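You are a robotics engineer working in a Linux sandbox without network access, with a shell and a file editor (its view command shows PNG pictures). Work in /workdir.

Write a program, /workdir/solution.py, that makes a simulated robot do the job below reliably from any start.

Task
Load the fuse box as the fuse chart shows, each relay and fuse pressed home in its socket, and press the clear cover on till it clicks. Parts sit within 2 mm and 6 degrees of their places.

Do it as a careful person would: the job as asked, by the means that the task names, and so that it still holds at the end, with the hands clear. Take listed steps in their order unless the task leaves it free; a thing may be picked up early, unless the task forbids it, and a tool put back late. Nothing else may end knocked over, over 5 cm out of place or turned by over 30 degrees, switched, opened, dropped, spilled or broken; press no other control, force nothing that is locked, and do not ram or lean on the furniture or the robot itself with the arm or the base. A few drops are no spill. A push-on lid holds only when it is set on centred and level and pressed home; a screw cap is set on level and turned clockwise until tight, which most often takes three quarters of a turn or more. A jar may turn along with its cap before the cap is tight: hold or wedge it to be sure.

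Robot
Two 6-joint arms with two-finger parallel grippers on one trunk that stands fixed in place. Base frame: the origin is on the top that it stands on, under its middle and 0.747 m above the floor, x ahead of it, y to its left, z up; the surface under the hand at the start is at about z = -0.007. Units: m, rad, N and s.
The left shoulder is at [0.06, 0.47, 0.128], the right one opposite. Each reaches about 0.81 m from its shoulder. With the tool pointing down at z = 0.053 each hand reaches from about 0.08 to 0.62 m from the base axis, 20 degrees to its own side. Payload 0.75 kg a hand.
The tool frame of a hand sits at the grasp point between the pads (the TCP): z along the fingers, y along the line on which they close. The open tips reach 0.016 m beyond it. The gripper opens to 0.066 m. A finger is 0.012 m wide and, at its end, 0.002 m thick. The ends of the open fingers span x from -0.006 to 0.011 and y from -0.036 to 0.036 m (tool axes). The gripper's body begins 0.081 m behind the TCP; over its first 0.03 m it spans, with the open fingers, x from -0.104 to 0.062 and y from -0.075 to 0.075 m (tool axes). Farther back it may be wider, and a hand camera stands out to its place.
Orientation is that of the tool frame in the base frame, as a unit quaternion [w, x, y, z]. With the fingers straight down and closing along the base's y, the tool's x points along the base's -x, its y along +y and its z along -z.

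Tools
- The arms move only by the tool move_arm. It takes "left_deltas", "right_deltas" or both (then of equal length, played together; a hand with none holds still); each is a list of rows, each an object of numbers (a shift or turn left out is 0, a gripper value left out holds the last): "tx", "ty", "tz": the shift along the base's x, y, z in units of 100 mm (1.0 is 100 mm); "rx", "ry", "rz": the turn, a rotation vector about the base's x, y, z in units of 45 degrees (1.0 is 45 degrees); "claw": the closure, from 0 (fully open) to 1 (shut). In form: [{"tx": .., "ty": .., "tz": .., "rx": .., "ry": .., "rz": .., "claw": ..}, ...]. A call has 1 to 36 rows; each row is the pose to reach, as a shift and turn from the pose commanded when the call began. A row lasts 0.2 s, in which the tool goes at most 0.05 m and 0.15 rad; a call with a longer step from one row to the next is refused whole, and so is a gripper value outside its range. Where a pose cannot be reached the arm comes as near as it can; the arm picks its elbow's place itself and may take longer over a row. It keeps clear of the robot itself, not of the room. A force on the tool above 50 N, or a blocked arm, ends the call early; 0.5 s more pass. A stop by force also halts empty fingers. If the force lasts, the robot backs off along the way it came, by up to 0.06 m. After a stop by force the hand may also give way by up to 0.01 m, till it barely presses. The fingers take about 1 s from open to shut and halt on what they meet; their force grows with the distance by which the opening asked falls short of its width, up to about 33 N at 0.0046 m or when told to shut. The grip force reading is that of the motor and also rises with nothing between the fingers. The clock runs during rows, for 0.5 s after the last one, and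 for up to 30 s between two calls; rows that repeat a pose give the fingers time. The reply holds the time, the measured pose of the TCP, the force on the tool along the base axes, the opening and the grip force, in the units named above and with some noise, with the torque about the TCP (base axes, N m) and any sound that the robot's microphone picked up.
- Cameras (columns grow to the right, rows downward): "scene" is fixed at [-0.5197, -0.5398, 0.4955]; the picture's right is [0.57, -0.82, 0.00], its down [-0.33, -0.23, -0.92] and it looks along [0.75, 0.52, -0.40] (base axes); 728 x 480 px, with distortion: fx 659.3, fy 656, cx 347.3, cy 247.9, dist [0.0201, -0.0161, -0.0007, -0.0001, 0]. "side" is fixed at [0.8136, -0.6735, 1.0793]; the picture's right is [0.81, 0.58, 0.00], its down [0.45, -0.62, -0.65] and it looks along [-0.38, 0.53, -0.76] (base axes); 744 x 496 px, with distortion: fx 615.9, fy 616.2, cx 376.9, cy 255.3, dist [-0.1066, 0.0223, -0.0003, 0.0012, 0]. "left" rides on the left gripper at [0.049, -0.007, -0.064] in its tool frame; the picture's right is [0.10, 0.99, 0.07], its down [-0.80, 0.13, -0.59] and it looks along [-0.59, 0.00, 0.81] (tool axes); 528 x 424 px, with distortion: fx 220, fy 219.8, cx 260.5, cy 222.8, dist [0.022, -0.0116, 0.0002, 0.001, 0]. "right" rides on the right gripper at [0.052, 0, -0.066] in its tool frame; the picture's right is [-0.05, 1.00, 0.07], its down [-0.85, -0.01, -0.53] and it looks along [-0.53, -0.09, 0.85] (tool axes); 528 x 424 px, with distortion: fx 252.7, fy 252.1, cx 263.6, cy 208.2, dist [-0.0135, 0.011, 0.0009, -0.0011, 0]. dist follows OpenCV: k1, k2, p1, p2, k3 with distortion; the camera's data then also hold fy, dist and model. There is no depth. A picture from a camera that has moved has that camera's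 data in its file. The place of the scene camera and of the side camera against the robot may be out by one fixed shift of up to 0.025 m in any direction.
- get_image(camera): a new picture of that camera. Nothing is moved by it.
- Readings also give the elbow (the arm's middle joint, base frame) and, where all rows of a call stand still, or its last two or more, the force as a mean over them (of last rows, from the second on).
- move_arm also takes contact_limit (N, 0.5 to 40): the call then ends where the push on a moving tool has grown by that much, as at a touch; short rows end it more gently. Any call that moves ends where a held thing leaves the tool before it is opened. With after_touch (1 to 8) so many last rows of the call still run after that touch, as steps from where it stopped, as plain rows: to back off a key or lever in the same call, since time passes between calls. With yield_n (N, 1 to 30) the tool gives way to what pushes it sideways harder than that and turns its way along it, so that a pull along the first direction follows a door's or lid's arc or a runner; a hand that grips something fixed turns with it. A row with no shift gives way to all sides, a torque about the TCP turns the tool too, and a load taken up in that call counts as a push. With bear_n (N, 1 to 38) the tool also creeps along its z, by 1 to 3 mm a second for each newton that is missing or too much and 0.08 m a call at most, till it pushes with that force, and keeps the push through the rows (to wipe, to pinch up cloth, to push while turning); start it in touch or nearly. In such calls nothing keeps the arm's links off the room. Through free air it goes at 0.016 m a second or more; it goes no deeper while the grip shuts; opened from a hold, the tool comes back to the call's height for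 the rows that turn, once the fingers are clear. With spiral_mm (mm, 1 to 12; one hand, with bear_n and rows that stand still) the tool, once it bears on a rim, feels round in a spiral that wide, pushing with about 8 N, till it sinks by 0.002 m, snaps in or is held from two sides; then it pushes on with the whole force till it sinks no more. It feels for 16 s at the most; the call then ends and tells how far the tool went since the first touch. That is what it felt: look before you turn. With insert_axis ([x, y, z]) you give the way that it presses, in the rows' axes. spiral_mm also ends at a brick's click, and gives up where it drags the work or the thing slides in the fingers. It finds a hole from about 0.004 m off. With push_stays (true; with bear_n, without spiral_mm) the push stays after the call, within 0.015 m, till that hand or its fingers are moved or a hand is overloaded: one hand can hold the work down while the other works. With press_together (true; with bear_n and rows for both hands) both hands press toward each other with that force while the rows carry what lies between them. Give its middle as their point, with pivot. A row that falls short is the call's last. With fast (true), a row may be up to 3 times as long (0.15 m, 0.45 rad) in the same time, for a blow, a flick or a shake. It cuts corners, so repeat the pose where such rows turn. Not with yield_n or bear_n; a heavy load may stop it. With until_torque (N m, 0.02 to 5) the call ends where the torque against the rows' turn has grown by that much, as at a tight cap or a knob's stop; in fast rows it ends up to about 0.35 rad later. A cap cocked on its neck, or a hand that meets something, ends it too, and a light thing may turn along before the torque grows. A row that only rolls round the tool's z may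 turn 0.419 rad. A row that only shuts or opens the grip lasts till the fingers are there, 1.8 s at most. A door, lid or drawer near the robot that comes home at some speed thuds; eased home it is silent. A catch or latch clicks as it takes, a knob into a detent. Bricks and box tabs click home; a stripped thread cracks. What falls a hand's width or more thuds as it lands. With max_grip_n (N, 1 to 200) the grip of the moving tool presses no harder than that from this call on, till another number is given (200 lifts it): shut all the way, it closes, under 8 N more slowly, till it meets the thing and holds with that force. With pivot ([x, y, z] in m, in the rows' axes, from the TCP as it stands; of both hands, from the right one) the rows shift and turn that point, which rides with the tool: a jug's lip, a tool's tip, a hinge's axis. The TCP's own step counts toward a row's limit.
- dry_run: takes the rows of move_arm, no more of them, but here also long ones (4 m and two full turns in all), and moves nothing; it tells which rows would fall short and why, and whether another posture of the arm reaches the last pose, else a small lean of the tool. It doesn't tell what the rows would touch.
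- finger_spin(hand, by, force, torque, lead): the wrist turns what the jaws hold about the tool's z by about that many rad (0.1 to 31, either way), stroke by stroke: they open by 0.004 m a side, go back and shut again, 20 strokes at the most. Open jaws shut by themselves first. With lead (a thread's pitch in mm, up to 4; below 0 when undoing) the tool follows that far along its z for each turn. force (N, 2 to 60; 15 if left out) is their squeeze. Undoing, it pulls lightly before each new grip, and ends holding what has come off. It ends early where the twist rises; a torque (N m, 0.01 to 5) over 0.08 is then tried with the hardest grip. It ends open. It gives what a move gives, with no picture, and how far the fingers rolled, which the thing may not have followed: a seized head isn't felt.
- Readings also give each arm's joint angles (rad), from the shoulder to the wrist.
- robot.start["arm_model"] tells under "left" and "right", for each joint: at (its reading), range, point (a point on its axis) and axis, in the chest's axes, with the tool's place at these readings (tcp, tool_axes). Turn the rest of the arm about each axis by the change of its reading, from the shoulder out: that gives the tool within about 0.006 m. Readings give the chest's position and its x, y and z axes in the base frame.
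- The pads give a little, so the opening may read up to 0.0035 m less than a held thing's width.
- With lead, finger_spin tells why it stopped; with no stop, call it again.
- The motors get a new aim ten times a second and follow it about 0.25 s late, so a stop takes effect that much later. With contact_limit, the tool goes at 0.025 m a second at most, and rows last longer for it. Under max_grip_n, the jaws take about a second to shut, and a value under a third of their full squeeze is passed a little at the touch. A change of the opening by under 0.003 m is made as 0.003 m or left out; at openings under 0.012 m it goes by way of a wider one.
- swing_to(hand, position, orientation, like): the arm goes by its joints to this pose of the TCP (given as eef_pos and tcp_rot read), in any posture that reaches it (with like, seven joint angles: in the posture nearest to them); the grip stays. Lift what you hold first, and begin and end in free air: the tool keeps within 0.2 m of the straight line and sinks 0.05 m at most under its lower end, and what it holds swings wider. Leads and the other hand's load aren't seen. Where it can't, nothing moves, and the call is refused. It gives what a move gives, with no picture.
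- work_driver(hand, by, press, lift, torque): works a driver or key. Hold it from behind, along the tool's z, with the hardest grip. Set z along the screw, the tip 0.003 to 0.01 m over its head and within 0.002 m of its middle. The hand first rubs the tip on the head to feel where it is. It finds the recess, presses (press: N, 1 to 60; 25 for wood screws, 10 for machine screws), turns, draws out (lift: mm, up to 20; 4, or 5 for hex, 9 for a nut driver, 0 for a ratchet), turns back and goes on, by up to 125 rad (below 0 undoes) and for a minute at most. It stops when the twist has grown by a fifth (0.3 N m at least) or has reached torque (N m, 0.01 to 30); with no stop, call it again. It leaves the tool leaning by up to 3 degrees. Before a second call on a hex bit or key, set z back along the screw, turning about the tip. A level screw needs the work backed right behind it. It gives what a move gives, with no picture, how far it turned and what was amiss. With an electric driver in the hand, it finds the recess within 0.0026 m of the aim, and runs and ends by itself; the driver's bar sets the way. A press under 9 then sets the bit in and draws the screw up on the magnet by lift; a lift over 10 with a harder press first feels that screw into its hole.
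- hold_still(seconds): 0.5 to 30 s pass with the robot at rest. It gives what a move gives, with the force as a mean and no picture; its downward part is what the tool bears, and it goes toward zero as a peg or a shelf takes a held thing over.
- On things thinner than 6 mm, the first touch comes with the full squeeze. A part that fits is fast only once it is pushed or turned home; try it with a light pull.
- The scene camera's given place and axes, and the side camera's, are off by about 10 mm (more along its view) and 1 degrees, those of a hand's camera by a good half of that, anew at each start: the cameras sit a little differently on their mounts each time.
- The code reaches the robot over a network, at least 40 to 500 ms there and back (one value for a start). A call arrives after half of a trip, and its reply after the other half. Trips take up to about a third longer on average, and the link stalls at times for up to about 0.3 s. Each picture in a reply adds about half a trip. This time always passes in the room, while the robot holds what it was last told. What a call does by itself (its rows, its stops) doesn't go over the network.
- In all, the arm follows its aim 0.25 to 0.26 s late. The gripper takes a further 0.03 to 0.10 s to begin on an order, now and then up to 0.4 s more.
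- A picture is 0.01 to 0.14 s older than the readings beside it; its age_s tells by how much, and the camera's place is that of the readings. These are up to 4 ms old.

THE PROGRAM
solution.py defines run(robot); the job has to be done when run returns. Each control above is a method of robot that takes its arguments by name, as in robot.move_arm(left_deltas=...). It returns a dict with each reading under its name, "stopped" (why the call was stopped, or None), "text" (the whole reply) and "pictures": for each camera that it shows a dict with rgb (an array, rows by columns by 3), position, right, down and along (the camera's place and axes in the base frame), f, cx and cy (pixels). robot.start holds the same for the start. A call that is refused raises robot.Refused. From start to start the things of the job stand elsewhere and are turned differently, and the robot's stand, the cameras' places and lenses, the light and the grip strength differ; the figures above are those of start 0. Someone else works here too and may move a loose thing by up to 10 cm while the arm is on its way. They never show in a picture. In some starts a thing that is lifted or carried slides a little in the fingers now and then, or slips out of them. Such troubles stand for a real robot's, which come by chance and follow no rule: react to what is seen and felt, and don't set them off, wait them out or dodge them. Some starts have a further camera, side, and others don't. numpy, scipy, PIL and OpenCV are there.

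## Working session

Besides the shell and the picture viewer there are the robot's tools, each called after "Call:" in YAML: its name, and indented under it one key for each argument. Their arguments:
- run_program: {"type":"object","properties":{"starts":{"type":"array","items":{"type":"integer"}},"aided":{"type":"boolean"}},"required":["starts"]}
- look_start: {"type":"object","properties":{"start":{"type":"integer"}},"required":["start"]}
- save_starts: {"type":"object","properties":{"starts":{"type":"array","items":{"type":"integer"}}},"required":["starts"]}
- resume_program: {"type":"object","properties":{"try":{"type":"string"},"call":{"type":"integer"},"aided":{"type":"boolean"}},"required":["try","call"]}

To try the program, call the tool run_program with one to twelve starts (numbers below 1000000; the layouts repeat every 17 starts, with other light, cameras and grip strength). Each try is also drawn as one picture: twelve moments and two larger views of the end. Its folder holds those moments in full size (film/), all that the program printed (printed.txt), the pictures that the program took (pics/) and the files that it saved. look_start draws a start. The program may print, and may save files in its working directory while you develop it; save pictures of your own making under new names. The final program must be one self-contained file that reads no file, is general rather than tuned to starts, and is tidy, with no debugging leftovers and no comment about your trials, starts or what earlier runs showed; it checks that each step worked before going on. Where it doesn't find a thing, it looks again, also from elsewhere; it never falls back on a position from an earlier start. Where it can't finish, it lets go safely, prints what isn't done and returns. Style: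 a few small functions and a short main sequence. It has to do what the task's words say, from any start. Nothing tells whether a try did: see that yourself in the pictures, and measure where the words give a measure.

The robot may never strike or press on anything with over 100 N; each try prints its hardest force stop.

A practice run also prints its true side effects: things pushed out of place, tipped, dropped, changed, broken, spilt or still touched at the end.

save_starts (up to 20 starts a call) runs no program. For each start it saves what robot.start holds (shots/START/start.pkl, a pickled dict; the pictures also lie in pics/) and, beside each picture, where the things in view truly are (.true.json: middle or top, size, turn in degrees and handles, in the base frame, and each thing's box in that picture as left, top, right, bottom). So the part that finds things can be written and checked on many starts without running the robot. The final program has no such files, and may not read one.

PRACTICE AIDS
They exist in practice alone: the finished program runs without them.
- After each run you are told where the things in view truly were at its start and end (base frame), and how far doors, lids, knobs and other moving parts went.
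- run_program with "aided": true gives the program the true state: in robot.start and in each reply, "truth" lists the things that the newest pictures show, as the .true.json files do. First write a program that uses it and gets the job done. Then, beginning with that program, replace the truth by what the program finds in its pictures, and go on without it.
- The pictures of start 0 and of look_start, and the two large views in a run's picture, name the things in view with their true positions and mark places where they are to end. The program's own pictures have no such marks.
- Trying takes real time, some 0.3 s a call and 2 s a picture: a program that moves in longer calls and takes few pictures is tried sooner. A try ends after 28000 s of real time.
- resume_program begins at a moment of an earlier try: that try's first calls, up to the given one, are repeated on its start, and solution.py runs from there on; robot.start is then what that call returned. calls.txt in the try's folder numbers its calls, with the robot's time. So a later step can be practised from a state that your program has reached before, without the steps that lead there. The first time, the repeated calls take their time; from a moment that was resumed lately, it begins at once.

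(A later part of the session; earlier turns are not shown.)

```bash
cd /workdir && cat src/a_geometry.py src/b_arm.py
```

```text
"""Loads the fuse box as its chart shows and presses the cover on.

Lengths are in metres and angles in radians; a pose is a 4 x 4 matrix in the base frame.
"""
from collections import namedtuple
from contextlib import suppress
from functools import lru_cache
from itertools import product

import cv2
import numpy as np
from numpy.linalg import inv, norm
from scipy import ndimage
from scipy.optimize import least_squares, linear_sum_assignment
from scipy.spatial.transform import Rotation

MM = 0.001
X, Y, Z = np.eye(3)


class Trouble(Exception):
    """A step did not work out."""


# ---------------------------------------------------------------- geometry

def pose(place=(0, 0, 0), turn=(0, 0, 0)):
    """The pose at a place, turned by a rotation vector."""
    T = np.eye(4)
    T[:3, :3] = cv2.Rodrigues(np.array(turn, float))[0]
    T[:3, 3] = place
    return T


def spin(axis, angle):
    return pose(turn=axis * angle)


def turn_of(T):
    return Rotation.from_matrix(T[:3, :3]).as_rotvec()


def carry(T, points):
    return points @ T[:3, :3].T + T[:3, 3]


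def nudged(T, step):
    """The pose shifted by step[:3] and turned in place by step[3:]."""
    return pose(T[:3, 3] + step[:3], step[3:6]) @ pose(-T[:3, 3]) @ T


def unit(v):
    return v / (norm(v, axis=-1, keepdims=True) + 1e-12)


def heading(v):
    return np.arctan2(v[1], v[0])


def lattice(low, high, step):
    """Points that fill a block, its faces included."""
    axes = [np.linspace(a, b, int(np.ceil(abs(b - a) / step)) + 1) for a, b in zip(low, high)]
    return np.array(list(product(*axes)))


# ---------------------------------------------------------------- the arm's build

UPPER_ARM, BEND = np.hypot(0.05955, 0.3), np.arctan2(0.05955, 0.3)
FOREARM, HAND = 0.3, 0.1998
JOINT_LOW = np.array([-3.05, -1.81, 0.42, -3.05, 0.2, -3.05])
JOINT_HIGH = np.array([3.05, 1.22, 3.1, 3.05, 2.19, 3.05])
DOWN = spin(Y, np.pi)
OPEN = 0.0661


def shoulder(side):
    return np.array([0.06, 0.47 * side, 0.1282])


def links(side, q):
    """The frames of the six joints and of the tool; side is 1 on the left and -1 on the right."""
    steps = [pose(shoulder(side), Z * q[0]), spin(Y, q[1] + BEND),
             pose(Z * UPPER_ARM, Y * (q[2] - BEND - np.pi / 2)), pose(X * FOREARM, X * q[3]),
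             spin(Y, q[4]), spin(X, q[5]), pose(X * HAND, Y * np.pi / 2)]
    for i in range(1, 7):
        steps[i] = steps[i - 1] @ steps[i]
    return steps


def joints_for(side, T):
    """The joint angles for a tool pose, or NaN where it is too far."""
    wrist = T[:3, 3] - HAND * T[:3, 2] - shoulder(side)
    d = norm(wrist)
    if not 0.05 < d < UPPER_ARM + FOREARM:
        return np.full(6, np.nan)
    lift = np.arccos(wrist[2] / d) - BEND - np.arccos((UPPER_ARM**2 + d**2 - FOREARM**2) / (2 * UPPER_ARM * d))
    elbow = BEND + np.arccos((d**2 - UPPER_ARM**2 - FOREARM**2) / (2 * UPPER_ARM * FOREARM))
    M = spin(Y, np.pi / 2 - lift - elbow) @ spin(Z, -heading(wrist)) @ T @ spin(Y, -np.pi / 2)
    return np.array([heading(wrist), lift, elbow, np.arctan2(M[1, 0], -M[2, 0]),
                     np.arccos(np.clip(M[0, 0], -1, 1)), np.arctan2(M[0, 1], M[0, 2])])


def jacobian(side, q, point=(0, 0, 0)):
    """How a point of the tool shifts (three rows) and turns (three rows) with each joint."""
    frames = links(side, q)
    at = carry(frames[6], np.array(point))
    axes = [F[:3, k] for F, k in zip(frames, (2, 1, 1, 0, 1, 0))]
    return np.array([np.r_[np.cross(a, at - F[:3, 3]), a] for a, F in zip(axes, frames)]).T


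def log(*what): print(*[w.round(1) if isinstance(w, np.ndarray) else round(w, 2) if isinstance(w, float) else w for w in what], file=open('log.txt', 'a'))  # DEV
# ---------------------------------------------------------------- moving an arm

SAG = np.array([0, 0.038, 0.033, 0.1, 0.03, 0])
DRAG = np.array([0.005, 0.012, 0.007, 0.004, 0.003, 0.006])
STIFFNESS = np.array([150, 330, 260, 60, 70, 10])


def between(side, a, b, pace=1.0):
    """Rows from one set of joint angles to another, at a share of the full speed."""
    poses = [links(side, q)[6] for q in np.linspace(a, b, 9)]
    steps = [inv(S) @ T for S, T in zip(poses, poses[1:])]
    rows = max(max(norm(S[:3, 3]) / 0.047, norm(turn_of(S)) / 0.142) * 8 for S in steps)
    return list(np.linspace(a, b, int(max(rows, abs(b - a).max() / 0.2) / pace) + 2)[1:])


class Arm:
    """One arm: what it was told, what it reads, what it holds, and how its readings and camera are off."""

    def __init__(self, robot, name):
        self.robot, self.name, self.reply = robot, name, robot.start
        self.side = 1 if name == "left" else -1
        self.told, self.load, self.held, self.hang, self.heard = self.read(), None, None, None, ""
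        self.stated_mount = inv(self.read_pose()) @ camera_pose(robot.start["pictures"][name])
        self.mount, self.offsets, self.shift = self.stated_mount, np.zeros(6), np.zeros(3)
        self.gain, self.table = np.ones(3), None

    def reading(self, what):
        return np.array(self.reply[f"{self.name}_{what}"])

    def width(self):
        return float(self.reading("gripper_width"))

    def read_pose(self):
        return pose(self.reading("eef_pos"), Rotation.from_quat(np.roll(self.reading("tcp_rot"), -1)).as_rotvec())

    def read(self):
        return joints_for(self.side, self.read_pose())

    def place(self, q=None):
        """The true pose of the tool at these joint readings, or now."""
        return pose(self.shift) @ links(self.side, (self.read() if q is None else q) + self.offsets)[6]

    def solve(self, T):
        """The joint readings at which the tool truly has this pose."""
        return joints_for(self.side, pose(-self.shift) @ T) - self.offsets

    def reaches(self, T, spare=0.06):
        q = self.solve(T)
        return np.all((JOINT_LOW + spare < q) & (q < JOINT_HIGH - spare))

    def sag(self, q):
        return SAG * jacobian(self.side, q, -0.1 * Z)[2]

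    def reset(self):
        """Tells the arm outright to stay where it is, so that later rows start from a known command."""
        self.told = self.read() + self.sag(self.read())
        T = links(self.side, self.told)[6]
        with suppress(self.robot.Refused):
            self.reply = self.robot.swing_to(
                hand=self.name, position=T[:3, 3].tolist(), like=self.reading("joint angles").tolist(),
                orientation=np.roll(Rotation.from_matrix(T[:3, :3]).as_quat(), 1).tolist())

    def rows(self, path, width=None):
        start = links(self.side, self.told)[6]
        claw = {} if width is None else {"claw": float(np.clip(1 - width / OPEN, 0, 1))}
        poses = [links(self.side, q)[6] for q in path]
        deltas = [np.r_[(T - start)[:3, 3] * 10, turn_of(T @ inv(start)) * 4 / np.pi].tolist() for T in poses]
        return {f"{self.name}_deltas": [dict(zip(("tx", "ty", "tz", "rx", "ry", "rz"), d)) | claw for d in deltas]}

    def play(self, goals, pace=1.0, width=None):
        """Commands the joints through these angles."""
        path = [q for a, b in zip([self.told, *goals], goals) for q in between(self.side, a, b, pace)]
        while path:
            now, path = path[:36], path[36:]
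            self.reply = self.robot.move_arm(**self.rows(now, width))
            self.told, self.heard = now[-1], self.heard + str(self.reply.get("heard", ""))
            if self.reply["stopped"] or "out of reach" in self.reply["text"]:
                log('  STOP', self.reply["stopped"], [l for l in self.reply['text'].split('\n') if 'reach' in l])  # DEV
                why = self.reply["stopped"] or norm((self.place() - self.place(self.told))[:3, 3]) > 0.025 and "out of reach"
                self.reset()
                if why:
                    raise Trouble(f"the {self.name} arm stopped: {why}")

    def glide(self, T, pace=0.3, push=0):
        """Goes straight to a nearby pose, past the joints' sag and friction, and then bears down by so many newtons."""
        now, start = self.read(), self.place()
        step = np.r_[(T - start)[:3, 3], turn_of(T @ inv(start))]
        poses = [nudged(start, step * t) for t in np.linspace(0.1, 1, int(norm(step[:3]) / 0.013) + 2)]
        if not all(self.reaches(P, -0.05) for P in poses):
            raise Trouble(f"the {self.name} arm does not reach there")
        path = [self.solve(P) for P in poses]
        way = np.tanh((path[-1] - now) / 0.001)
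        lag = np.clip(self.told - now - self.sag(now), -2 * DRAG, 2 * DRAG)
        goals = [q + self.sag(q) + lag + way * np.maximum(DRAG - lag * np.sign(way), 0) for q in path]
        self.play(goals + [goals[-1] - push * jacobian(self.side, path[-1], 0.012 * Z)[2] / STIFFNESS], pace)

    def relax(self):
        """Stops pushing."""
        self.play([self.read() + self.sag(self.read())])

    def hone(self, T, within):
        """Goes to a nearby pose and corrects until it is met within so many millimetres, or the tool stands on something."""
        points = np.zeros((1, 3)) if self.load is None else carry(self.held, self.load.corners[0])
        for _ in range(4):
            if norm(carry(self.place() - T, points) / within, axis=1).mean() > MM:
                self.glide(T)
                log('    hone', _, (self.place() - T)[:3, 3] * 1e3, self.reading("contact_force"))  # DEV
                if self.reading("contact_force")[2] > 18:
                    return self.relax()

    def grip(self, width):
        self.play([self.told], width=width)

    def clicked(self):
        return "snap" in self.heard or "click" in self.heard

    def look(self):
        return View(self, self.robot.get_image(camera=self.name)["pictures"][self.name])


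# ---------------------------------------------------------------- pictures

def camera_pose(picture):
    axes = np.column_stack([picture["right"], picture["down"], picture["along"]])
    return pose(picture["position"], Rotation.from_matrix(axes).as_rotvec())


class View:
    """A hand camera's picture, freed of distortion, and the joint readings it was taken at."""

    def __init__(self, arm, picture):
        self.arm, self.width, self.labels = arm, arm.width(), None
        self.q = joints_for(arm.side, camera_pose(picture) @ inv(arm.stated_mount))
        self.K = np.array([[picture["f"], 0, picture["cx"]], [0, picture.get("fy", picture["f"]), picture["cy"]], Z])
        self.size = picture["rgb"].shape[1::-1]
        maps = cv2.initUndistortRectifyMap(self.K, np.array(picture.get("dist", np.zeros(5))), None, self.K,
                                           self.size, cv2.CV_32F)
        self.rgb = cv2.remap(picture["rgb"], *maps, cv2.INTER_LANCZOS4, borderMode=cv2.BORDER_REPLICATE)
        self.locate()

    def locate(self):
        self.T = self.arm.place(self.q) @ self.arm.mount
        return self

    def pixels(self, points, T=None):
        """Where points show in the picture; those behind the camera land far outside."""
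        T = self.T if T is None else T
        p = (points - T[:3, 3]) @ T[:3, :3]
        return p[..., :2] / np.maximum(p[..., 2:], 1e-4) * self.K[[0, 1], [0, 1]] + self.K[:2, 2]

    def inside(self, uv, margin=2):
        return np.all((uv > margin) & (uv < np.array(self.size) - 1 - margin), -1)

    def rays(self, uv):
        return unit(np.insert(np.array(uv, float), 2, 1, -1) @ inv(self.K).T @ self.T[:3, :3].T)

    def on_level(self, uv, z):
        rays = self.rays(uv)
        return self.T[:3, 3] + rays * (z - self.T[2, 3]) / np.minimum(rays[..., 2:], -1e-3)


def sample(image, uv, how=cv2.INTER_LINEAR):
    """The picture's values at a table of pixel places."""
    return cv2.remap(image, np.clip(uv, -99, 9999).astype(np.float32), None, how)


def edges_near(view, image, points, along, outward, reach):
    """For points on a thing's edges: where the picture falls off outward, the edge normals, and the contrast."""
    uv = view.pixels(points)
    normal = unit((view.pixels(points + along * 1e-4) - uv)[:, ::-1] * [1, -1])
    normal *= np.sign(((view.pixels(points + outward * 1e-4) - uv) * normal).sum(1))[:, None]
    steps = np.arange(-reach - 1, reach + 1.01, 0.5)
    profile = sample(image, uv[:, None] + steps[:, None] * normal[:, None], cv2.INTER_CUBIC)
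    fall = profile[:, :-2] - profile[:, 2:]
    if fall.ndim == 3:
        fall = norm(fall, axis=2)
    k = (fall[:, 1:-1] * np.exp(-0.5 * (steps[2:-2] / reach)**2)).argmax(1) + 1
    a, b, c = (fall[np.arange(len(k)), k + i] for i in (-1, 0, 1))
    found = steps[k + 1] + np.clip(0.25 * (a - c) / np.minimum(a - 2 * b + c, -1e-6), -1, 1)
    return uv + found[:, None] * normal, normal, b * ((b >= a) & (b >= c) & view.inside(uv, reach + 2))
```

```bash
cd /workdir && cat src/c_box.py src/d_room.py
```

```text
# ---------------------------------------------------------------- the box (millimetres, at its nominal size)

# The fuse chart, seen from the yellow label, from left to right and from the back row to the front.
CHART = [[("power", "black"), ("micro", "grey"), ("power", "black"), ("micro", "grey"), ("power", "black")],
         [("large", colour) for colour in ("orange", "yellow", "blue", "green", "red")],
         [("small", colour) for colour in ("red", "green", "blue", "tan", "yellow", "red")]]
ROWS = [(39, 43.9, 43.5), (39, 0, 43.5), (32, -40, 38)]  # pitch, y and height of each row's sockets
SOCKET_TOP = {"power": (32.35, 26.15), "micro": (27.4, 19.7), "large": (33.4, 13.3), "small": (23.3, 9.5)}
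BODY = {"power": (28, 22, 26.8), "micro": (23, 15.5, 26), "large": (29.2, 8.9, 21.5), "small": (19.1, 5.1, 12.5)}
BLADE = {"power": (6.3, 0.8, 11), "micro": (4.8, 0.8, 11), "large": (8.2, 0.8, 12.6), "small": (5.2, 0.65, 6.5)}
BLADE_PLACES = {"power": list(product((-8, 8), (-5.5, 5.5))), "micro": list(product((-6, 6), (-4, 4))),
                "large": [(-8.2, 0), (8.2, 0)], "small": [(-4.65, 0), (4.65, 0)]}
SOCKETS = [(kind, colour, np.array([(i - (len(row) - 1) / 2) * pitch, y, z]))
           for row, (pitch, y, z) in zip(CHART, ROWS) for i, (kind, colour) in enumerate(row)]


def box_patches(sockets):
    """Middle, size and brightness of each socket's top and slots."""
    for kind, _, middle in sockets:
        yield middle, np.array([*SOCKET_TOP[kind], 0]), 1
        for x, y in BLADE_PLACES[kind]:
            yield middle + (x, y, 0), np.array([BLADE[kind][0] + 1.6, 1.8, 0]), -1


def box_edges(sockets=SOCKETS):
    """Points on the patches' edges, with the way along the edge and the way to its dark side."""
    found = []
    for (middle, size, bright), s in product(box_patches(sockets), (-1, 1)):
        for t in np.linspace(-0.38, 0.38, 7) if bright > 0 else (-0.2, 0, 0.2):
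            found.append(((middle + size * (t, s / 2, 0)) * MM, X, Y * s * bright))
        for t in np.linspace(-0.25, 0.25, 4) if bright > 0 else (0,):
            found.append(((middle + size * (s / 2, t, 0)) * MM, Y, X * s * bright))
    return np.transpose(found, (1, 0, 2))


def plan_view(view, image, T, half, step):
    """The picture as laid onto the xy plane of a pose."""
    x, y = np.meshgrid(np.arange(-half[0], half[0]), np.arange(-half[1], half[1]))
    return sample(image, view.pixels(carry(T, np.dstack([x, y, 0 * x]) * step)))


def detail(image):
    return np.float32(image) - cv2.GaussianBlur(np.float32(image), (0, 0), 5)


def match_box(view, guess, half, turns):
    """Looks for the pattern of sockets around a guess; gives the match and where the sockets seem to be."""
    level = guess @ pose(Z * 0.042)
    grey = plan_view(view, cv2.GaussianBlur(view.rgb.min(2), (0, 0), 0.7), level, half, 2 * MM)
    grey, best = detail(np.sqrt(grey + np.indices(grey.shape)[0] % 2)), (-1, None)
    for turn, size in product(turns, np.arange(0.8, 1.22, 0.04)):
        S = spin(Z, turn)[:3, :3] * [size, size, 0]
        pattern = np.zeros((60, 100), np.uint8)
        for middle, extent, bright in box_patches(SOCKETS):
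            if bright > 0:
                corners = (middle + extent * [[-.5, -.5, 0], [.5, -.5, 0], [.5, .5, 0], [-.5, .5, 0]]) @ S.T
                cv2.fillConvexPoly(pattern, np.int32((corners[:, :2] / 2 + (50, 30)) * 16), 255, cv2.LINE_8, 4)
        _, match, _, at = cv2.minMaxLoc(cv2.matchTemplate(grey, detail(pattern), cv2.TM_CCOEFF_NORMED))
        if match > best[0]:
            shift = np.r_[np.add(at, (50, 30)) - half, 0] * 2
            best = match, carry(level, (np.array([s[2] for s in SOCKETS]) @ S.T + shift) * MM)
    return best


def fit_box(view, T, scale=1.0, reaches=(6, 4, 3, 2, 2)):
    """Lays the box's edges onto the picture; gives its pose and the edge points that fit."""
    points, along, outward = box_edges()
    grey = view.rgb.mean(2, dtype=np.float32)
    for reach in reaches:
        R = T[:3, :3].T
        uv, normal, contrast = edges_near(view, grey, carry(T, points * scale), along @ R, outward @ R, reach)
        seen = contrast > 6
        if seen.sum() < 30:
            return T, points[:0]

        def misses(step):
            return ((view.pixels(carry(nudged(T, step), points[seen] * scale)) - uv[seen]) * normal[seen]).sum(1)
        fit = least_squares(misses, np.zeros(6), loss="cauchy", f_scale=reach / 5, x_scale=[MM] * 3 + [0.01] * 3,
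                            max_nfev=15)
        T = nudged(T, fit.x)
    return T, points[seen][abs(fit.fun) < 0.6]


def sight_box(view, guess, half=(80, 60), turns=np.radians([-8, -4, 0, 4, 8])):
    """Finds the box in one picture, taking it to be of nominal size."""
    middles = np.array([s[2] for s in SOCKETS]) * MM
    uv = view.pixels(match_box(view, guess, half, turns)[1])
    step = least_squares(lambda s: np.r_[np.ravel(view.pixels(carry(nudged(guess, s), middles)) - uv), s[3:5] * 300],
                         np.zeros(6), loss="soft_l1").x
    return fit_box(view, nudged(guess, step))


def search_box(view):
    """Finds the box anywhere in front of the robot, turned any way."""
    guesses = [pose((0.3, 0, 0), Z * a) for a in np.radians(np.arange(0, 360, 5))]
    matches = sorted(((*match_box(view, G, (130, 130), [0]), G) for G in guesses), key=lambda m: -m[0])
    fits = [sight_box(view, pose(middles.mean(0) * (1, 1, 0), turn_of(G))) for _, middles, G in matches[:6]]
    return max(fits, key=lambda fit: len(fit[1]))


def calibrate(arms, views, guess):
    """Finds the joint offsets, arm places and camera mounts that make all pictures of the box agree.

    Gives the box's pose and its size against the nominal one.
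    """
    sightings = [(view, *sight_box(view, guess)) for view in views]
    marks = [(view, points[::12], view.pixels(carry(T, points[::12]))) for view, T, points in sightings if len(points) > 330]
    spread = np.r_[1, 1, 1, 1, 0.05, np.tile([0.04] * 5 + [0.003] * 3 + [0.006] * 3 + [0.03] * 3, 2)]

    def misses(x):
        for arm, e in zip(arms, x[5:].reshape(2, -1)):
            arm.offsets, arm.shift, arm.mount = np.r_[e[:5], 0], e[5:8], nudged(arm.stated_mount, e[8:])
        box = nudged(guess, np.r_[x[:3], 0, 0, x[3]])
        return [np.ravel(view.locate().pixels(carry(box, points * (1 + x[4]))) - uv) for view, points, uv in marks]

    x = np.zeros(len(spread))
    for limit in (2, 0.7, 0.7):
        if min(sum(view.arm is arm for view, _, _ in marks) for arm in arms) < 6:
            raise Trouble("the box was not seen well enough")
        x = least_squares(lambda x: np.concatenate(misses(x) + [x / spread / 2]), x,
                          x_scale=np.minimum(spread, 0.03), loss="soft_l1", f_scale=limit).x
        marks = [mark for mark, miss in zip(marks, misses(x)) if np.sqrt(np.mean(miss**2)) < limit]
    print('calibration rms', np.concatenate(misses(x)).std().round(2), len(marks))  # DEV
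    return nudged(guess, np.r_[x[:3], 0, 0, x[3]]), 1 + x[4]


def finger_point(side, width, up, across, out, flare=0.18):
    """A point of a finger: up from its tip, and from 0 to 1 across its pad and out from it."""
    x = (8.5 * MM + 0.27 * up) * across - (1.5 * MM + flare * up) * (1 - across)
    return np.array([x, side * (width / 2 + out * (MM + 0.3 * up)), 15.3 * MM - up])


def calibrate_roll(arm, views):
    """Finds the last joint's offset from where the open fingers show in the pictures."""
    view = views[0].locate()
    dark = -np.sqrt(np.percentile([v.rgb.mean(2, dtype=np.float32) for v in views], 85, axis=0)).astype(np.float32)
    places = [(side, OPEN, up, k, k) for side in (-1, 1) for k in (0, 1) for up in np.arange(2, 26) * MM]
    points = np.array([finger_point(*p) for p in places])
    along = unit(np.array([finger_point(s, w, 0, a, o) for s, w, _, a, o in places]) - points)
    outward = unit(points - np.array([finger_point(s, w, up, 0.5, 0.5) for s, w, up, _, _ in places]))
    tool = arm.place(view.q)

    def contrast(roll):
        inner, outer = sample(dark, view.pixels(carry(tool @ spin(Z, roll), points + outward * [[[-MM]], [[MM]]])))
        return np.mean(inner - outer)

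    T = tool @ spin(Z, max(np.arange(-0.25, 0.25, 0.01), key=contrast))
    uv, normal, _ = edges_near(view, dark, carry(T, points), along @ T[:3, :3].T, outward @ T[:3, :3].T, 4)
    x = least_squares(lambda x: np.r_[((view.pixels(carry(T @ pose(x[:3] * MM, Z * x[3]), points)) - uv) * normal).sum(1),
                                      x[:3]], np.zeros(4), loss="soft_l1").x
    roll = turn_of(inv(tool) @ T)[2] + x[3]
    print('roll', x[:3].round(1), np.degrees(roll).round(1))  # DEV
    arm.offsets[5] += roll
    arm.mount = spin(Z, -roll) @ arm.mount
    for view in views:
        view.locate()


# ---------------------------------------------------------------- keeping clear

CELL, CORNER, CELLS = 2 * MM, np.array([-0.2, -0.7]), (550, 700)
GRID = CORNER + np.moveaxis(np.indices(CELLS), 0, 2) * CELL
HAND_POINTS = np.vstack([lattice(*block, 17) for block in (
    ((-25, -75, -100), (25, 75, -75)), ((42, -16, -92), (62, 16, -72)),
    ((-106, -22, -130), (-25, 22, -100)), ((-33, -33, -235), (33, 33, -100)))]) * MM
FOREARM_POINTS = lattice((-300, -35, -35), (0, 35, 35), 35) * MM


def cell_of(points):
    index = np.clip(np.rint((points[..., :2] - CORNER) / CELL).astype(int), 0, np.subtract(CELLS, 1))
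    return index[..., 0], index[..., 1]


@lru_cache
def finger_points(width):
    """Points of the room that the fingers take, which flares more than their pads."""
    ups = np.r_[0:40:3, 44:80:6] * MM
    return np.array([finger_point(*p, flare=0.44) for p in product((-1, 1), [width], ups, np.linspace(0, 1, 5), (0, 0.5, 1))])


def front_points(arm):
    """Points of the fingers and of what they hold."""
    load = [] if arm.load is None else [carry(arm.held, arm.load.corners.reshape(-1, 3)), carry(arm.held, arm.load.edges[0])]
    return np.vstack([finger_points(arm.width()), *load])


def raised(T, height):
    return pose(Z * height) @ T


def slant(bearing, lean):
    """The unit vector that leans from straight up toward a bearing."""
    return np.array([np.cos(bearing) * np.sin(lean), np.sin(bearing) * np.sin(lean), np.cos(lean)])


SLANTS = [Z] + [slant(*np.radians(a)) for a in product(range(0, 360, 20), (10, 20, 30, 40, 50))]


def unseen_heights():
    """What has to be reckoned with before the table has been looked over."""
    radius = norm(GRID, axis=2)
    return 0.09 + np.clip((radius - 0.57) * 1.8, 0, 0.22) + 0.4 * (radius < 0.04)


class Space:
    """Where an arm may go, given a map of heights."""

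    def __init__(self, heights):
        self.maps = {aside: cv2.dilate(np.float32(heights), cv2.getStructuringElement(cv2.MORPH_ELLIPSE, (aside + 1,) * 2))
                     for aside in (0, 2, 4, 10)}

    def gap(self, points, aside=10):
        """The least height of these points over all that is within so many millimetres of them sideways."""
        return (points[..., 2] - self.maps[aside][cell_of(points)]).min()

    def clearance(self, arm, q, front=HAND_POINTS[:1]):
        frames = links(arm.side, q + arm.offsets)
        return self.gap(arm.shift + np.vstack([carry(frames[3], FOREARM_POINTS), carry(frames[6], HAND_POINTS),
                                               carry(frames[6], front)]))

    def admits(self, arm, T, front=HAND_POINTS[:1], gap=0.006):
        return arm.reaches(T) and self.clearance(arm, arm.solve(T), front) > gap

    def above(self, arm, T, front):
        """The nearest pose over this one that is free to travel from, or else the highest that the arm reaches."""
        poses = [raised(T, z) for z in (0.035, 0.05, 0.07, 0.09, 0.11) if arm.reaches(raised(T, z))] or [T]
        return next((P for P in poses if self.admits(arm, P, front, 0.018)), poses[-1])

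    def opens_upward(self, arm, T, front):
        return self.admits(arm, self.above(arm, T, front), front, 0.018)

    def route(self, arm, T, front):
        """Joint angles that lead to a pose by the lowest free way, or None."""
        low = self.clearance(arm, arm.read(), front) < 0.01
        start, goal = arm.solve(self.above(arm, arm.place(), front)) if low else arm.read(), arm.solve(T)
        middle = arm.solve(pose((0.27, 0.27 * arm.side, 0.2)) @ DOWN)
        middle[5] = (start[5] + goal[5]) / 2
        need = np.clip(self.clearance(arm, goal, front), 0.007, 0.02)
        for via, lift in product(([], [middle]), (0, 0.08, 0.17, 0.3, 0.45)):
            up = -lift * np.eye(6)[1]
            stops = [start + up, *via, goal + up, goal] if lift else [*via, goal]
            path = [start] + [q for a, b in zip([start, *stops], stops) for q in between(arm.side, a, b, 0.4)]
            gaps = np.minimum([self.clearance(arm, q, front) for q in path], need)
            if np.all(gaps > np.maximum.accumulate(gaps) - 0.003):
                return [start] * int(low) + stops

    def travel(self, arm, T, width=None):
        stops = self.route(arm, T, np.vstack([front_points(arm), finger_points(width or 0)]))
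        if stops is None:
            raise Trouble(f"no free way for the {arm.name} arm")
        goals = [q + arm.sag(q) + DRAG * np.tanh((q - last) / 0.003) for last, q in zip([arm.read(), *stops], stops)]
        arm.play(goals + goals[-1:], width=width)

    def allows(self, arm, *poses):
        """Whether there is a way through these poses on which the arm also keeps clear of its own base."""
        stops = self.route(arm, poses[0], front_points(arm))
        if stops is None or norm((carry(poses[-1], HAND_POINTS) - shoulder(arm.side))[:, :2], axis=1).min() > 0.18:
            return stops is not None
        nearer = pose(0.008 * unit(shoulder(arm.side) * (1, 1, -1) - poses[-1][:3, 3])) @ poses[-1]
        stops += [arm.solve(T) for T in (*poses[1:], nearer)]
        path = [q for a, b in zip([arm.told, *stops], stops) for q in between(arm.side, a, b, 3)]
        text = arm.robot.dry_run(**arm.rows(path[:36]))["text"]
        if "fall short" in text: log('dry', len(path), text[:150])  # DEV
        return "fall short" not in text

    def look(self, arm, target, distance, wish=Z, roll=0, ways=SLANTS):
        """A picture of a target, as nearly from the wished way and with the wished wrist roll as can be."""
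        options = sorted(product(ways, (0, -0.6, 0.6, -1.2, 1.2, -2, 2), (1, 1.25, 1.5)),
                         key=lambda o: norm(o[0] - wish) + 0.3 * abs(o[1]) + o[2])
        for way, more, farther in options:
            T = (pose(target + way * distance * farther, unit(np.cross(Z, way)) * np.arccos(way[2]))
                 @ spin(Z, heading(target - shoulder(arm.side)) + roll + more) @ DOWN @ spin(Y, 0.19) @ pose(-arm.mount[:3, 3]))
            if self.admits(arm, T, finger_points(OPEN), 0.022) and self.allows(arm, T):
                self.travel(arm, T, OPEN)
                return arm.look()
        raise Trouble("no free place to look from")
```

```bash
cd /workdir && cat src/e_parts.py src/f_bench.py
```

```text
# ---------------------------------------------------------------- colours

LABELS = ["hidden", "other", "table", "tint", "black", "grey", "white", "warm", "green", "blue"]
TONES = {"red": 15, "orange": 34, "tan": 44, "yellow": 62}  # hue in degrees plus 20 times the saturation


def hue_of(rgb):
    """Hue in degrees, saturation and brightness."""
    r, g, b = np.moveaxis(rgb, -1, 0)
    x, y, value = r - (g + b) / 2, 0.866 * (g - b), np.maximum(np.maximum(r, g), b)
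    return np.degrees(np.arctan2(y, x)), np.hypot(x, y) / (value + 15), value


def unhidden(view):
    """The pixels that the hand's own fingers leave free."""
    free, tool = np.ones(view.rgb.shape[:2], np.uint8), view.arm.place(view.q)
    for side in (-1, 1):
        blade = [finger_point(side, view.width, *p) for p in product((0, 0.03, 0.07), (0, 1), (0, 1))]
        for points in (blade, blade[4:] + [(0.033, side * 0.15, -0.04), (-0.03, side * 0.15, -0.06)]):
            cv2.fillConvexPoly(free, cv2.convexHull(np.int32(view.pixels(carry(tool, np.array(points))))), 0)
    return cv2.erode(free, np.ones((7, 7))) > 0


def colours_at(views, points):
    """The colours that the pictures show at these points."""
    return np.vstack([sample(v.rgb, v.pixels(points[None]))[sample(np.uint8(unhidden(v)), v.pixels(points[None])) > 0]
                      * v.arm.gain for v in views])


def balance_colours(arm, views, box, scale):
    """Sets the camera's gain by the sockets' grey, and notes the table's colour."""
    tops = np.array([middle + X * x for _, _, middle in SOCKETS[:5] for x in (-6, 0, 6)]) * MM * scale
    arm.gain = np.float32(arm.gain * (145, 148, 155) / np.median(colours_at(views, carry(box, tops)), 0))
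    around = colours_at(views, lattice((0.1, -0.4, box[2, 3]), (0.45, 0.4, box[2, 3]), 0.01))
    arm.table = np.median(around[(around[:, 1] > 1.15 * around[:, 0]) & (around[:, 1] > 95)], 0)


def labels_of(view):
    """Names the colour of each pixel."""
    if view.labels is None:
        hue, strength, value = hue_of(view.rgb * view.arm.gain)
        table_hue, table_strength, table_value = hue_of(view.arm.table)
        greenish = abs(hue % 360 - table_hue % 360) < 30
        tests = {"hidden": ~unhidden(view),
                 "black": (value < 42) | (value < 112) & (strength * (value + 15) < 16),
                 "warm": (strength > 0.22) & (-25 < hue) & (hue < 75),
                 "blue": (strength > 0.27) & (-160 < hue) & (hue < -115),
                 "green": (abs(hue - 138) < 22) & (strength * value > table_strength * table_value
                                                   + np.where(value > 1.22 * table_value, 8, 22)),
                 "tint": greenish & (value < 0.7 * table_value),
                 "table": greenish & (strength > 0.62 * table_strength),
                 "white": (strength > 0.03) & (abs(hue - 40) < 60),
                 "grey": strength < 0.16}
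        view.labels = np.select(list(tests.values()), list(map(LABELS.index, tests)), LABELS.index("other")).astype(np.uint8)
    return view.labels


def label_for(colour):
    return "warm" if colour in TONES else colour


def labels_at(view, points):
    return sample(labels_of(view), view.pixels(points), cv2.INTER_NEAREST)


# ---------------------------------------------------------------- things in pictures

def worth(rest=-1, **scores):
    """What each colour counts where a block should show."""
    return np.array([({"hidden": 0} | scores).get(name, rest) for name in LABELS], np.float32)


class Shape:
    """A thing as upright blocks, each given by x, y, foot, width, depth and height in mm, and by its colours."""

    def __init__(self, blocks, scale):
        numbers = np.array([block[:6] for block in blocks]) * MM * scale
        self.halves, self.worths = numbers[:, 3:] / 2, np.array([block[6] for block in blocks])
        self.middles = numbers[:, :3] + self.halves * Z
        self.corners = self.middles[:, None] + self.halves[:, None] * list(product((-1, 1), repeat=3))
        self.T, self.seated, self.home = None, False, False
        self.alike = np.all(self.worths[:, None] == self.worths, 2)
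        self.patches, self.edges = ([np.array(c) for c in zip(*rows)] for rows in (self.list_patches(), self.list_edges()))

    def list_patches(self):
        """Small pieces of the outer surface: middle, normal times area, and block."""
        for (block, half), axis, s in product(enumerate(self.halves), np.eye(3), (-1, 1)):
            counts = np.where(axis, 1, np.ceil(half * 5.5 / self.halves.max())).astype(int)
            area = 4 * half.prod() / (half @ axis) / counts.prod()
            for index in np.ndindex(*counts * (half[axis == 0].min() > MM / 2)):
                middle = self.middles[block] + half * ((2 * np.array(index) + 1) / counts - 1 + s * axis)
                if not np.all(abs(middle + s * axis * 1e-5 - self.middles) < self.halves, 1).any():
                    yield middle, s * axis * area, block

    def list_edges(self):
        """Points on the edges, with the way along, the way outward and the block."""
        for (block, half), k, a, b in product(enumerate(self.halves), range(3), (-1, 1), (-1, 1)):
            along, u, v = np.roll(np.eye(3), -k, 0)
            count = int(half[k] * 16 / min(self.halves.max(), 0.04))
            for t in (np.arange(count) - (count - 1) / 2) * 1.5 / max(count, 1):
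                yield self.middles[block] + half * (a * u + b * v + t * along), along, a * u + b * v, block

    def likeness(self, views, turns, places):
        """How well the pictures' colours suit each of many poses, about 1 for the right one."""
        points, normals, blocks = self.patches
        points, normals = points @ turns.transpose(0, 2, 1) + places[:, None], normals @ turns.transpose(0, 2, 1)
        total = 0
        for view in views:
            area = np.maximum(normals @ unit(view.T[:3, 3] - places[0]), 0)
            total = total + (area * self.worths[blocks, labels_at(view, points)]).sum(1)
        return total / len(views) / (0.33 * norm(self.patches[1], axis=1).sum())

    def crossings(self, view, T, points):
        """Which blocks lie on the lines of sight to points in the thing's frame, and which of them in front."""
        to_eye = unit(carry(inv(T), view.T[:3, 3]) - points)[:, None] + 1e-9
        ends = (self.middles + self.halves * [[[[-1]]], [[[1]]]] - points[:, None]) / to_eye
        enter, leave = ends.min(0).max(2), ends.max(0).min(2)
        return enter < leave, (enter < leave) & (leave > 0)

    def outline(self, view, T):
        """The edge points that stand against another colour in this picture, the ways along and outward."""
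        points, along, outward, blocks = self.edges
        crossed, in_front = self.crossings(view, T, points + outward * 0.1 * MM)
        keep = ~np.any(in_front | crossed & self.alike[blocks], 1) & (labels_at(view, carry(T, points)[None])[0] > 0)
        return carry(T, points[keep]), along[keep] @ T[:3, :3].T, outward[keep] @ T[:3, :3].T


class Part(Shape):
    """A relay or fuse: x across its width, z toward its head, the origin where the blades begin."""

    def __init__(self, kind, colour, socket, scale):
        (w, t, h), own, length = BODY[kind], label_for(colour), BLADE[kind][2]
        if kind in ("power", "micro"):
            dark, metal = worth(black=1, tint=0.3, warm=0), worth(warm=2, **{own: 0})
            can = dark if own == "black" else worth(grey=1, other=0, white=-0.5, black=-0.3, warm=-0.3)
            blocks = [(0, 0, 0, w, t, 2.5, dark), (0, 0, 2.5, w - 0.6, t - 1.1, h - 2.5, can)]
        else:
            shaded = {"tint": 0, "other": 0} if own == "green" else {}
            plastic, metal = worth(grey=-0.5, white=-0.5, **shaded, **{own: 1}), worth(grey=1, white=0.3, other=0, **{own: 0})
            blocks = [(0, 0, 0, w - 0.9, t - 1.2, h - 2, plastic), (0, 0, h - 2, w, t, 2, plastic)]
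        super().__init__(blocks + [(x, y, -length, *BLADE[kind], metal) for x, y in BLADE_PLACES[kind]], scale)
        self.name = f"{colour} {kind} {'relay' if kind in ('power', 'micro') else 'fuse'}"
        self.kind, self.colour, self.looks, self.socket = kind, colour, (kind, own), pose(socket * MM * scale)
        self.size, self.blade = np.array(BODY[kind]) * MM * scale, length * MM * scale
        self.centre, self.tone, self.compared = Z * self.size[2] / 2, TONES.get(colour, 0), colour not in TONES

    def tone_in(self, views, T):
        hue, strength, _ = hue_of(colours_at(views, carry(T, self.centre + lattice(-self.size / 4, self.size / 4, 0.002))))
        warm = (strength > 0.22) & (abs(hue - 25) < 50) & (self.colour in TONES)
        return np.median(hue[warm]) + 20 * np.percentile(strength[warm], 80) if warm.any() else 0

    def spill(self, views, T):
        """The share of the body's surroundings that has its colour."""
        found = []
        for view in views:
            points, _, outward = self.outline(view, T)
            points = points + 0.1 * self.size[0] * outward
            beside = points[~self.crossings(view, T, carry(inv(T), points))[0].any(1)]
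            found.extend(labels_at(view, np.vstack([beside, -Z])[None])[0] == LABELS.index(self.looks[1]))
        return np.mean(found)


LYING = spin(X, np.pi / 2)


def search_pose(shape, views, centre, table):
    """Climbs from many poses around a centre toward the ones that suit the colours best."""
    random = np.random.default_rng(0)
    rests = [(LYING, 12), (spin(X, 0.9), 8), (spin(Y, np.pi / 2), 6), (np.eye(4), 4), (DOWN, 4)]
    turns = np.array([(spin(Z, a) @ rest)[:3, :3] for rest, n in rests for a in np.arange(n) * (2 if n > 4 else 1) * np.pi / n])
    centres, n = np.tile(centre, (len(turns), 1)), 10
    corners = lattice(-shape.size / 2, shape.size / 2, 1)
    for step in np.geomspace(1, 0.12, 14):
        noise = random.normal(size=(len(turns) * n, 6)) * step * (np.arange(len(turns) * n) % n > 0)[:, None]
        turns = Rotation.from_rotvec(noise[:, 3:] * (0.1, 0.1, 0.2)).as_matrix() @ np.repeat(turns, n, 0)
        centres = np.repeat(centres, n, 0) + noise[:, :3] * shape.size[0] * 0.1
        centres[:, 2] = np.maximum(centres[:, 2], table - MM - (turns[:, 2] @ corners.T).min(1))
        score = shape.likeness(views, turns, centres - turns @ shape.centre) - 0.06 * np.arccos(abs(turns[:, 2, 1]) * 0.9999)
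        best = score.reshape(-1, n).argmax(1) + np.arange(0, len(turns), n)
        best = best[np.argsort(-score[best])][:max(4, int(len(best) * 0.8))]
        turns, centres = turns[best], centres[best]
    return [pose(c - R @ shape.centre, turn_of(R)) for R, c in zip(turns, centres)]


def edge_misses(found, T):
    """How many pixels a thing's points lie beside the edges found for them."""
    return np.concatenate([[]] + [((view.pixels(carry(T, points)) - uv) * normal).sum(1) for view, points, uv, normal in found])


def refine_pose(shape, views, T, spread=(0.003, 0.003, 0.003, 0.1, 0.1, 0.1), reaches=(4, 3, 2, 1.5)):
    """Lays the outline onto the pictures' edges; the spread is that of the six nudges, or a matrix of mixed ones.

    Gives the pose and the share of the outline that is found.
    """
    x, moves = np.zeros(6), spread if np.ndim(spread) == 2 else np.diag(spread)
    for reach in reaches:
        now, found, count = nudged(T, moves @ x), [], 0
        for view in views:
            points, along, outward = shape.outline(view, now)
            if len(points):
                uv, normal, contrast = edges_near(view, np.float32(view.rgb), points, along, outward, reach)
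                found.append((view, *(a[contrast > 8] for a in (carry(inv(now), points), uv, normal))))
                count += len(points)
        soft = reach / 4
        x = least_squares(lambda x: np.r_[np.arcsinh(edge_misses(found, nudged(T, moves @ x)) / soft) * soft, x], x, max_nfev=8).x
    T = nudged(T, moves @ x)
    return T, np.sum(abs(edge_misses(found, T)) < 0.7) / max(count, 20)


def likeness(shape, views, T):
    return shape.likeness(views, T[None, :3, :3], T[None, :3, 3])[0]


def fit_part(part, views, centre, ground, *guesses):
    """The pose of a part that rests on a map of heights near a centre, and how sure it is, up to about 1."""
    fits = []
    for T in (*guesses, *search_pose(part, views, centre, ground.min())):
        T, share = refine_pose(part, views, T)
        if abs(T[2, 1]) > np.cos(0.19):
            flat = nudged(T @ pose(part.centre), np.r_[0, 0, 0, np.cross(T[:3, 1], Z) / T[2, 1]]) @ pose(-part.centre)
            flat, flat_share = refine_pose(part, views, flat, (0.003, 0.003, 0.003, 1e-4, 1e-4, 0.1), (2, 1.5))
            T, share = (flat, flat_share) if flat_share > 0.8 * share else (T, share)
        points = carry(T, part.edges[0])
        afloat = np.clip((points[:, 2] - ground[cell_of(points)]).min() - 0.003, 0, 0.01)
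        fits.append((T, (share + likeness(part, views, T)) / 2 - 30 * afloat - part.spill(views, T) * ("fuse" in part.name)))
    return max(fits, key=lambda fit: fit[1])


# ---------------------------------------------------------------- what stands where

BOX, LEDGE, COVER, HANDLE = (212, 138, 30), 22, (212, 138, 54), (59, 10, 20)
RACKS = [((214, 164), [("power", 60 * i, 56) for i in (-1, 0, 1)] + [("micro", 30 * i, 6) for i in (-1, 1)]
          + [("large", 42 * i, -41) for i in range(-2, 3)]),
         ((216, 71), [("small", 34 * (i - 2.5), 3) for i in range(6)])]


Fit = namedtuple("Fit", "sure T centre like tone")
FIELD = (GRID[..., 0] > -0.05) & (abs(GRID[..., 1]) < 0.6)


def votes(views, z):
    """For each colour, a map of the share of the pictures that show it at this height."""
    tally, cells = np.zeros((len(LABELS), *CELLS), np.float32), np.indices(CELLS)
    for view in views:
        warp = view.K @ inv(view.T)[:3] @ [[0, CELL, CORNER[0]], [CELL, 0, CORNER[1]], [0, 0, z], [0, 0, 1]]
        labels = cv2.warpPerspective(labels_of(view), warp, CELLS[::-1], flags=cv2.WARP_INVERSE_MAP)
        slope = ((GRID - view.T[:2, 3])**2).sum(2) / (view.T[2, 3] - z)**2
        ahead = warp[2, 0] * cells[1] + warp[2, 1] * cells[0] + warp[2, 2] > 0
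        tally[labels, *cells] += ahead / (1 + slope)**3
    return dict(zip(LABELS[1:], tally[1:] / (tally[1:].sum(0) + 0.05)))


def best_views(views, point, count=6):
    """The nearest and steepest pictures that show a point."""
    showing = [v for v in views if labels_at(v, point + lattice((-.015, -.015, 0), (.015, .015, 0), 1)[None]).all()]
    showing.sort(key=lambda v: norm((v.T[:3, 3] - point) * (2, 2, 1)))
    return showing[:2] + [v for v in showing[2:count] if unit(v.T[:3, 3] - point)[2] > 0.6]


def find_slab(evidence, size, z):
    """The level pose at which a rectangle covers most of a map."""
    best = (-np.inf, None)
    for angle in np.radians(np.arange(0, 180, 3)):
        patch = np.zeros((81, 81), np.float32)
        corners = carry(spin(Z, angle), lattice(-size / 2, size / 2, 1))[:, 1::-1] / CELL / 2 + 40
        cv2.fillConvexPoly(patch, cv2.convexHull(np.int32(corners * 16)), 1, shift=4)
        _, cover, _, at = cv2.minMaxLoc(cv2.filter2D(np.float32(evidence[::2, ::2]), -1, patch / patch.sum()))
        if cover > best[0]:
            best = cover, pose((*GRID[2 * at[1], 2 * at[0]], z), Z * angle)
    return best[1]


def raise_heights(heights, thing):
    """Enters a thing into a map of heights."""
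    for corners in carry(thing.T, thing.corners):
        patch = np.zeros(CELLS, np.uint8)
        cv2.fillConvexPoly(patch, cv2.convexHull(np.int32((corners[:, :2] - CORNER)[:, ::-1] / CELL * 16)), 1, shift=4)
        np.maximum(heights, corners[:, 2].max(), out=heights, where=patch > 0)


def robot_heights():
    """The arms' bases and the camera's pole."""
    off = abs(abs(GRID - (0.06, 0)) - (0, 0.47))
    base, pole = norm(off, axis=2), norm(np.maximum(GRID, (0, -1)), axis=2)
    return np.select([pole < 0.035, pole < 0.058, base < 0.075, (off.max(2) < 0.1) & (off.sum(2) < 0.145), off.max(2) < 0.11],
                     [0.5, 0.07, 0.2, 0.022, 0.002], -1)


class Cover(Shape):
    """The clear cover with its handle; its rim goes round the box's deck as a blade goes into a slot."""

    def __init__(self, scale):
        super().__init__([(0, 0, 0, *COVER, worth(0, tint=1)), (0, 0, COVER[2], *HANDLE, worth(black=1))], scale)
        self.name, self.socket, self.blade = "cover", pose(Z * LEDGE * MM * scale), (BOX[2] - LEDGE) * MM * scale
        self.centre, self.rest = self.middles[1], None


class Bench:
    """The table and all that is on it."""

    def __init__(self, arms, box, scale):
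        self.arms, self.scale, self.table, self.random = arms, scale, box[2, 3], np.random.default_rng(0)
        self.doubted, self.stale, self.rounds, self.setbacks = [], False, 0, 0
        self.parts = [Part(*socket, scale) for socket in SOCKETS]
        self.box = Shape([(0, 0, 0, *BOX, worth()), (0, 0, 0, 248, 26, 5, worth())]
                         + [(x, y, 0, *SOCKET_TOP[kind], z, worth()) for kind, _, (x, y, z) in SOCKETS], scale)
        self.box.T, self.cover, self.fixed, self.ground, self.bare = box, Cover(scale), None, None, None

    def heights(self, things, ground=None):
        heights = np.full(CELLS, self.table, np.float32) if ground is None else ground.copy()
        for thing in things:
            if thing.T is not None:
                raise_heights(heights, thing)
        return heights

    def space(self, without=None):
        return Space(self.heights([t for t in (self.box, self.cover, *self.parts) if t is not without], self.fixed))

    def whim(self):
        """Noise for the costs of choices, so that one that has failed is not made over and over."""
        return self.random.normal() * min(self.setbacks, 4)

    def take_stock(self, views):
        """Finds the box, signs, racks, cover and loose parts in the pictures."""
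        floor, top = votes(views, self.table), votes(views, self.table + 0.03)
        self.bare = floor["table"] + floor["tint"] > 0.4
        near = norm(GRID - self.box.T[:2, 3], axis=2) < 0.26
        slab = find_slab((top["black"] - top["table"] - top["tint"] - top["white"]) * near, self.box.halves[0] * 2, self.table)
        self.box.T = max(slab, slab @ spin(Z, np.pi), key=lambda T: T[:, 0] @ self.box.T[:, 0])
        self.track_box(best_views(views, slab[:3, 3], 4), 0.021)
        boxed = self.heights([self.box]) > self.table + MM
        tinted = sum(level["tint"] - 3 * level["table"] for level in (floor, votes(views, self.table + 0.055)))
        self.cover.T = self.settle(self.cover, views, find_slab(tinted * ~boxed, self.cover.halves[0] * 2, self.table))[0]
        signs, racks, white = self.sign_heights(floor), [], votes(views, self.table + 0.01)
        field = FIELD & (robot_heights() < 0.04) & (signs < self.table + 0.002)
        white = np.where(field & ~boxed, white["white"] + white["grey"] - 2 * white["table"], -1)
        for size, sockets in RACKS:
            racks.append(self.find_rack(views, white, size, sockets))
            white[self.heights(racks) > self.table + MM] = -1
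        self.fixed = self.heights(racks, np.maximum(robot_heights(), signs))
        self.ground = np.where(field, self.heights([self.box], self.fixed), self.table)
        self.find_parts(views, field)
        self.stale = False

    def track_box(self, views, reach=0.009):
        """Finds the box, which slides easily, within a reach of where it was."""
        points, along, outward = box_edges()
        points, T, free = points * self.scale, self.box.T, []
        greys = [view.rgb.mean(2, dtype=np.float32) for view in views]
        for view in views:
            screens = [(part, T @ part.socket) for part in self.parts if part.seated]
            screens += [(view.arm.load, view.arm.place(view.q) @ view.arm.held)] if isinstance(view.arm.load, Part) else []
            free.append(np.all([labels_at(view, carry(T, points)[None])[0] > 0]
                               + [~thing.crossings(view, S, carry(inv(S) @ T, points))[1].any(1) for thing, S in screens], 0))
        shifts, turns = lattice((-reach, -reach, 0), (reach, reach, 0), 0.0015), np.arange(-8 * reach, 8 * reach, 0.017)

        def contrast(turn):
            sides = [carry(T @ spin(Z, turn), points + outward * out) + shifts[:, None] for out in (-MM, MM)]
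            return sum(np.tanh(np.subtract(*(sample(grey, view.pixels(side[:, seen][:, ::2])) for side in sides)) / 30).sum(1)
                       for view, grey, seen in zip(views, greys, free) if seen.any()) + np.zeros(len(shifts))
        turn, shift = divmod(np.argmax([contrast(turn) for turn in turns]), len(shifts))
        T, x = pose(shifts[shift]) @ T @ spin(Z, turns[turn]), np.zeros(6)
        spread = (0.003, 0.003, 0.0005, 0.002, 0.002, 0.03)
        for pixels in (4, 2, 1.5):
            now, found = nudged(T, x), []
            for view, grey, seen in zip(views, greys, free):
                uv, normal, fall = edges_near(view, grey, carry(now, points), along @ now[:3, :3].T, outward @ now[:3, :3].T, pixels)
                found.append((view, *(a[seen & (fall > 5)] for a in (points, uv, normal))))
            x = least_squares(lambda x: np.r_[edge_misses(found, nudged(T, x)), x / spread / 2], x, x_scale=spread,
                              loss="cauchy", f_scale=pixels / 4, max_nfev=12).x
        share = np.sum(abs(edge_misses(found, nudged(T, x))) < 0.7) / max(np.sum(free), 60)
        log('  box', (nudged(T, x) - self.box.T)[:3, 3] * 1e3, np.degrees(turns[turn] + x[5]), share, np.sum(free))  # DEV
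        if share < 0.4:
            self.stale = True
            raise Trouble("the box is not where it was")
        self.box.T = nudged(T, x * (1, 1, 0, 0, 0, 1))
        for thing in (*self.parts, self.cover):
            thing.T = self.box.T @ thing.socket if thing.seated else thing.T
        return nudged(T, x)

    def settle(self, shape, views, T):
        """Refines the pose of a big thing that stands level."""
        near = best_views(views, T[:3, 3], 8)
        fits = [refine_pose(shape, near, T @ pose(shift), (0.02, 0.02, 3e-4, 1e-3, 1e-3, 0.1), (6, 4, 3, 2, 1.5))
                for shift in lattice((-0.006, -0.006, 0), (0.006, 0.006, 0), 0.0061)]
        log('settle', max(f[1] for f in fits), (max(fits, key=lambda fit: fit[1])[0] - T)[:3, 3] * 1e3)  # DEV
        return max(fits, key=lambda fit: fit[1])

    def sign_heights(self, floor):
        """The signs lean back from where the table is last seen."""
        seen = ndimage.binary_opening(floor["table"] + floor["tint"] > 0.3, np.ones((3, 3)))
        pieces, _ = ndimage.label(ndimage.grey_opening(~seen & (GRID[..., 0] > 0.36), (25, 25)))
        sign = np.isin(pieces, pieces[-1]) & (pieces > 0)
        rise = np.minimum(np.cumsum(np.maximum.accumulate(sign), 0) * CELL * 1.9, 0.32)
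        return self.table + ndimage.maximum_filter1d(rise, 9, 1)

    def find_rack(self, views, white, size, sockets):
        rack = Shape([(0, 0, 0, *size, 10, worth())]
                     + [(x, y, 10, *SOCKET_TOP[kind], BLADE[kind][2] + 1.5, worth()) for kind, x, y in sockets], self.scale)
        T = self.settle(rack, views, find_slab(white, rack.halves[0] * 2, self.table))[0]
        slots = np.array([(x + a, y + b, BLADE[kind][2] + 11.5) for kind, x, y in sockets for a, b in BLADE_PLACES[kind]])
        near = best_views(views, T[:3, 3])
        rack.T = min(T, T @ spin(Z, np.pi), key=lambda T: colours_at(near, carry(T, slots * MM * self.scale)).mean())
        return rack

    def spots(self, levels, label, field):
        """Where a part of this colour may be."""
        maps = np.array([ndimage.uniform_filter(level[label], 7 if label in ("black", "grey") else 4)
                         for level in levels.values()])
        evidence = maps.max(0) * field
        if label in ("black", "grey"):
            evidence *= ndimage.maximum_filter(np.max([level["warm"] for level in levels.values()], 0) * field, 25) > 0.35
        evidence = ndimage.gaussian_filter(evidence, 2)
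        for _ in range(26 if label == "warm" else 14):
            i, j = np.unravel_index(evidence.argmax(), CELLS)
            if evidence[i, j] > 0.12:
                around = maps[:, i - 8:i + 9, j - 8:j + 9]
                yield np.r_[GRID[i, j], list(levels)[(around**3).sum((1, 2)).argmax()]]
            evidence[norm(GRID - GRID[i, j], axis=2) < 0.02] = 0

    def find_parts(self, views, field):
        """Shares out among the loose parts the fits that no surer one overlaps."""
        loose, fits, kept = [part for part in self.parts if not part.seated], [], []
        levels = {z: votes(views, z) for z in self.table + np.array([4, 13, 22, 33, 46][:4 + self.rounds]) * MM}
        # Nothing lies on the box until something has been carried over it.
        taken = self.heights([p for p in self.parts if p.seated] if self.rounds else [self.box]) > self.table + 0.02
        for like in {part.looks: part for part in loose}.values():
            for spot in self.spots(levels, like.looks[1], field & ~ndimage.binary_dilation(taken, iterations=2)):
                if near := best_views(views, spot):
                    T, sure = fit_part(like, near, spot, self.ground)
                    if not taken[cell_of(carry(T, like.centre))]:
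                        fits.append(Fit(sure, T, carry(T, like.centre), like, like.tone_in(near, T)))
        for fit in sorted(fits, key=lambda fit: -fit.sure):
            if all(norm(fit.centre - k.centre) > 0.35 * (fit.like.size[0] + k.like.size[0]) for k in kept):
                kept.append(fit)
        merit = np.full((len(loose), len(kept) + len(loose)), 0.15)
        for (i, part), (j, fit) in product(enumerate(loose), enumerate(kept)):
            doubts = sum(name == part.name and norm(place - fit.centre) < 0.02 for name, place in self.doubted)
            merit[i, j] = (part.looks == fit.like.looks) * (fit.sure - 0.2 * doubts - ((fit.tone - part.tone) / 35)**2)
        for part, j in zip(loose, linear_sum_assignment(-merit)[1]):
            part.T = kept[j].T if j < len(kept) else None
            if part.T is not None: part.sure, part.off = kept[j].sure, kept[j].tone - part.tone  # DEV
        log('  spare', [(k.like.looks, round(k.sure, 2)) for k in kept if k.sure > .3 and not any(p.T is k.T for p in loose)])  # DEV
```

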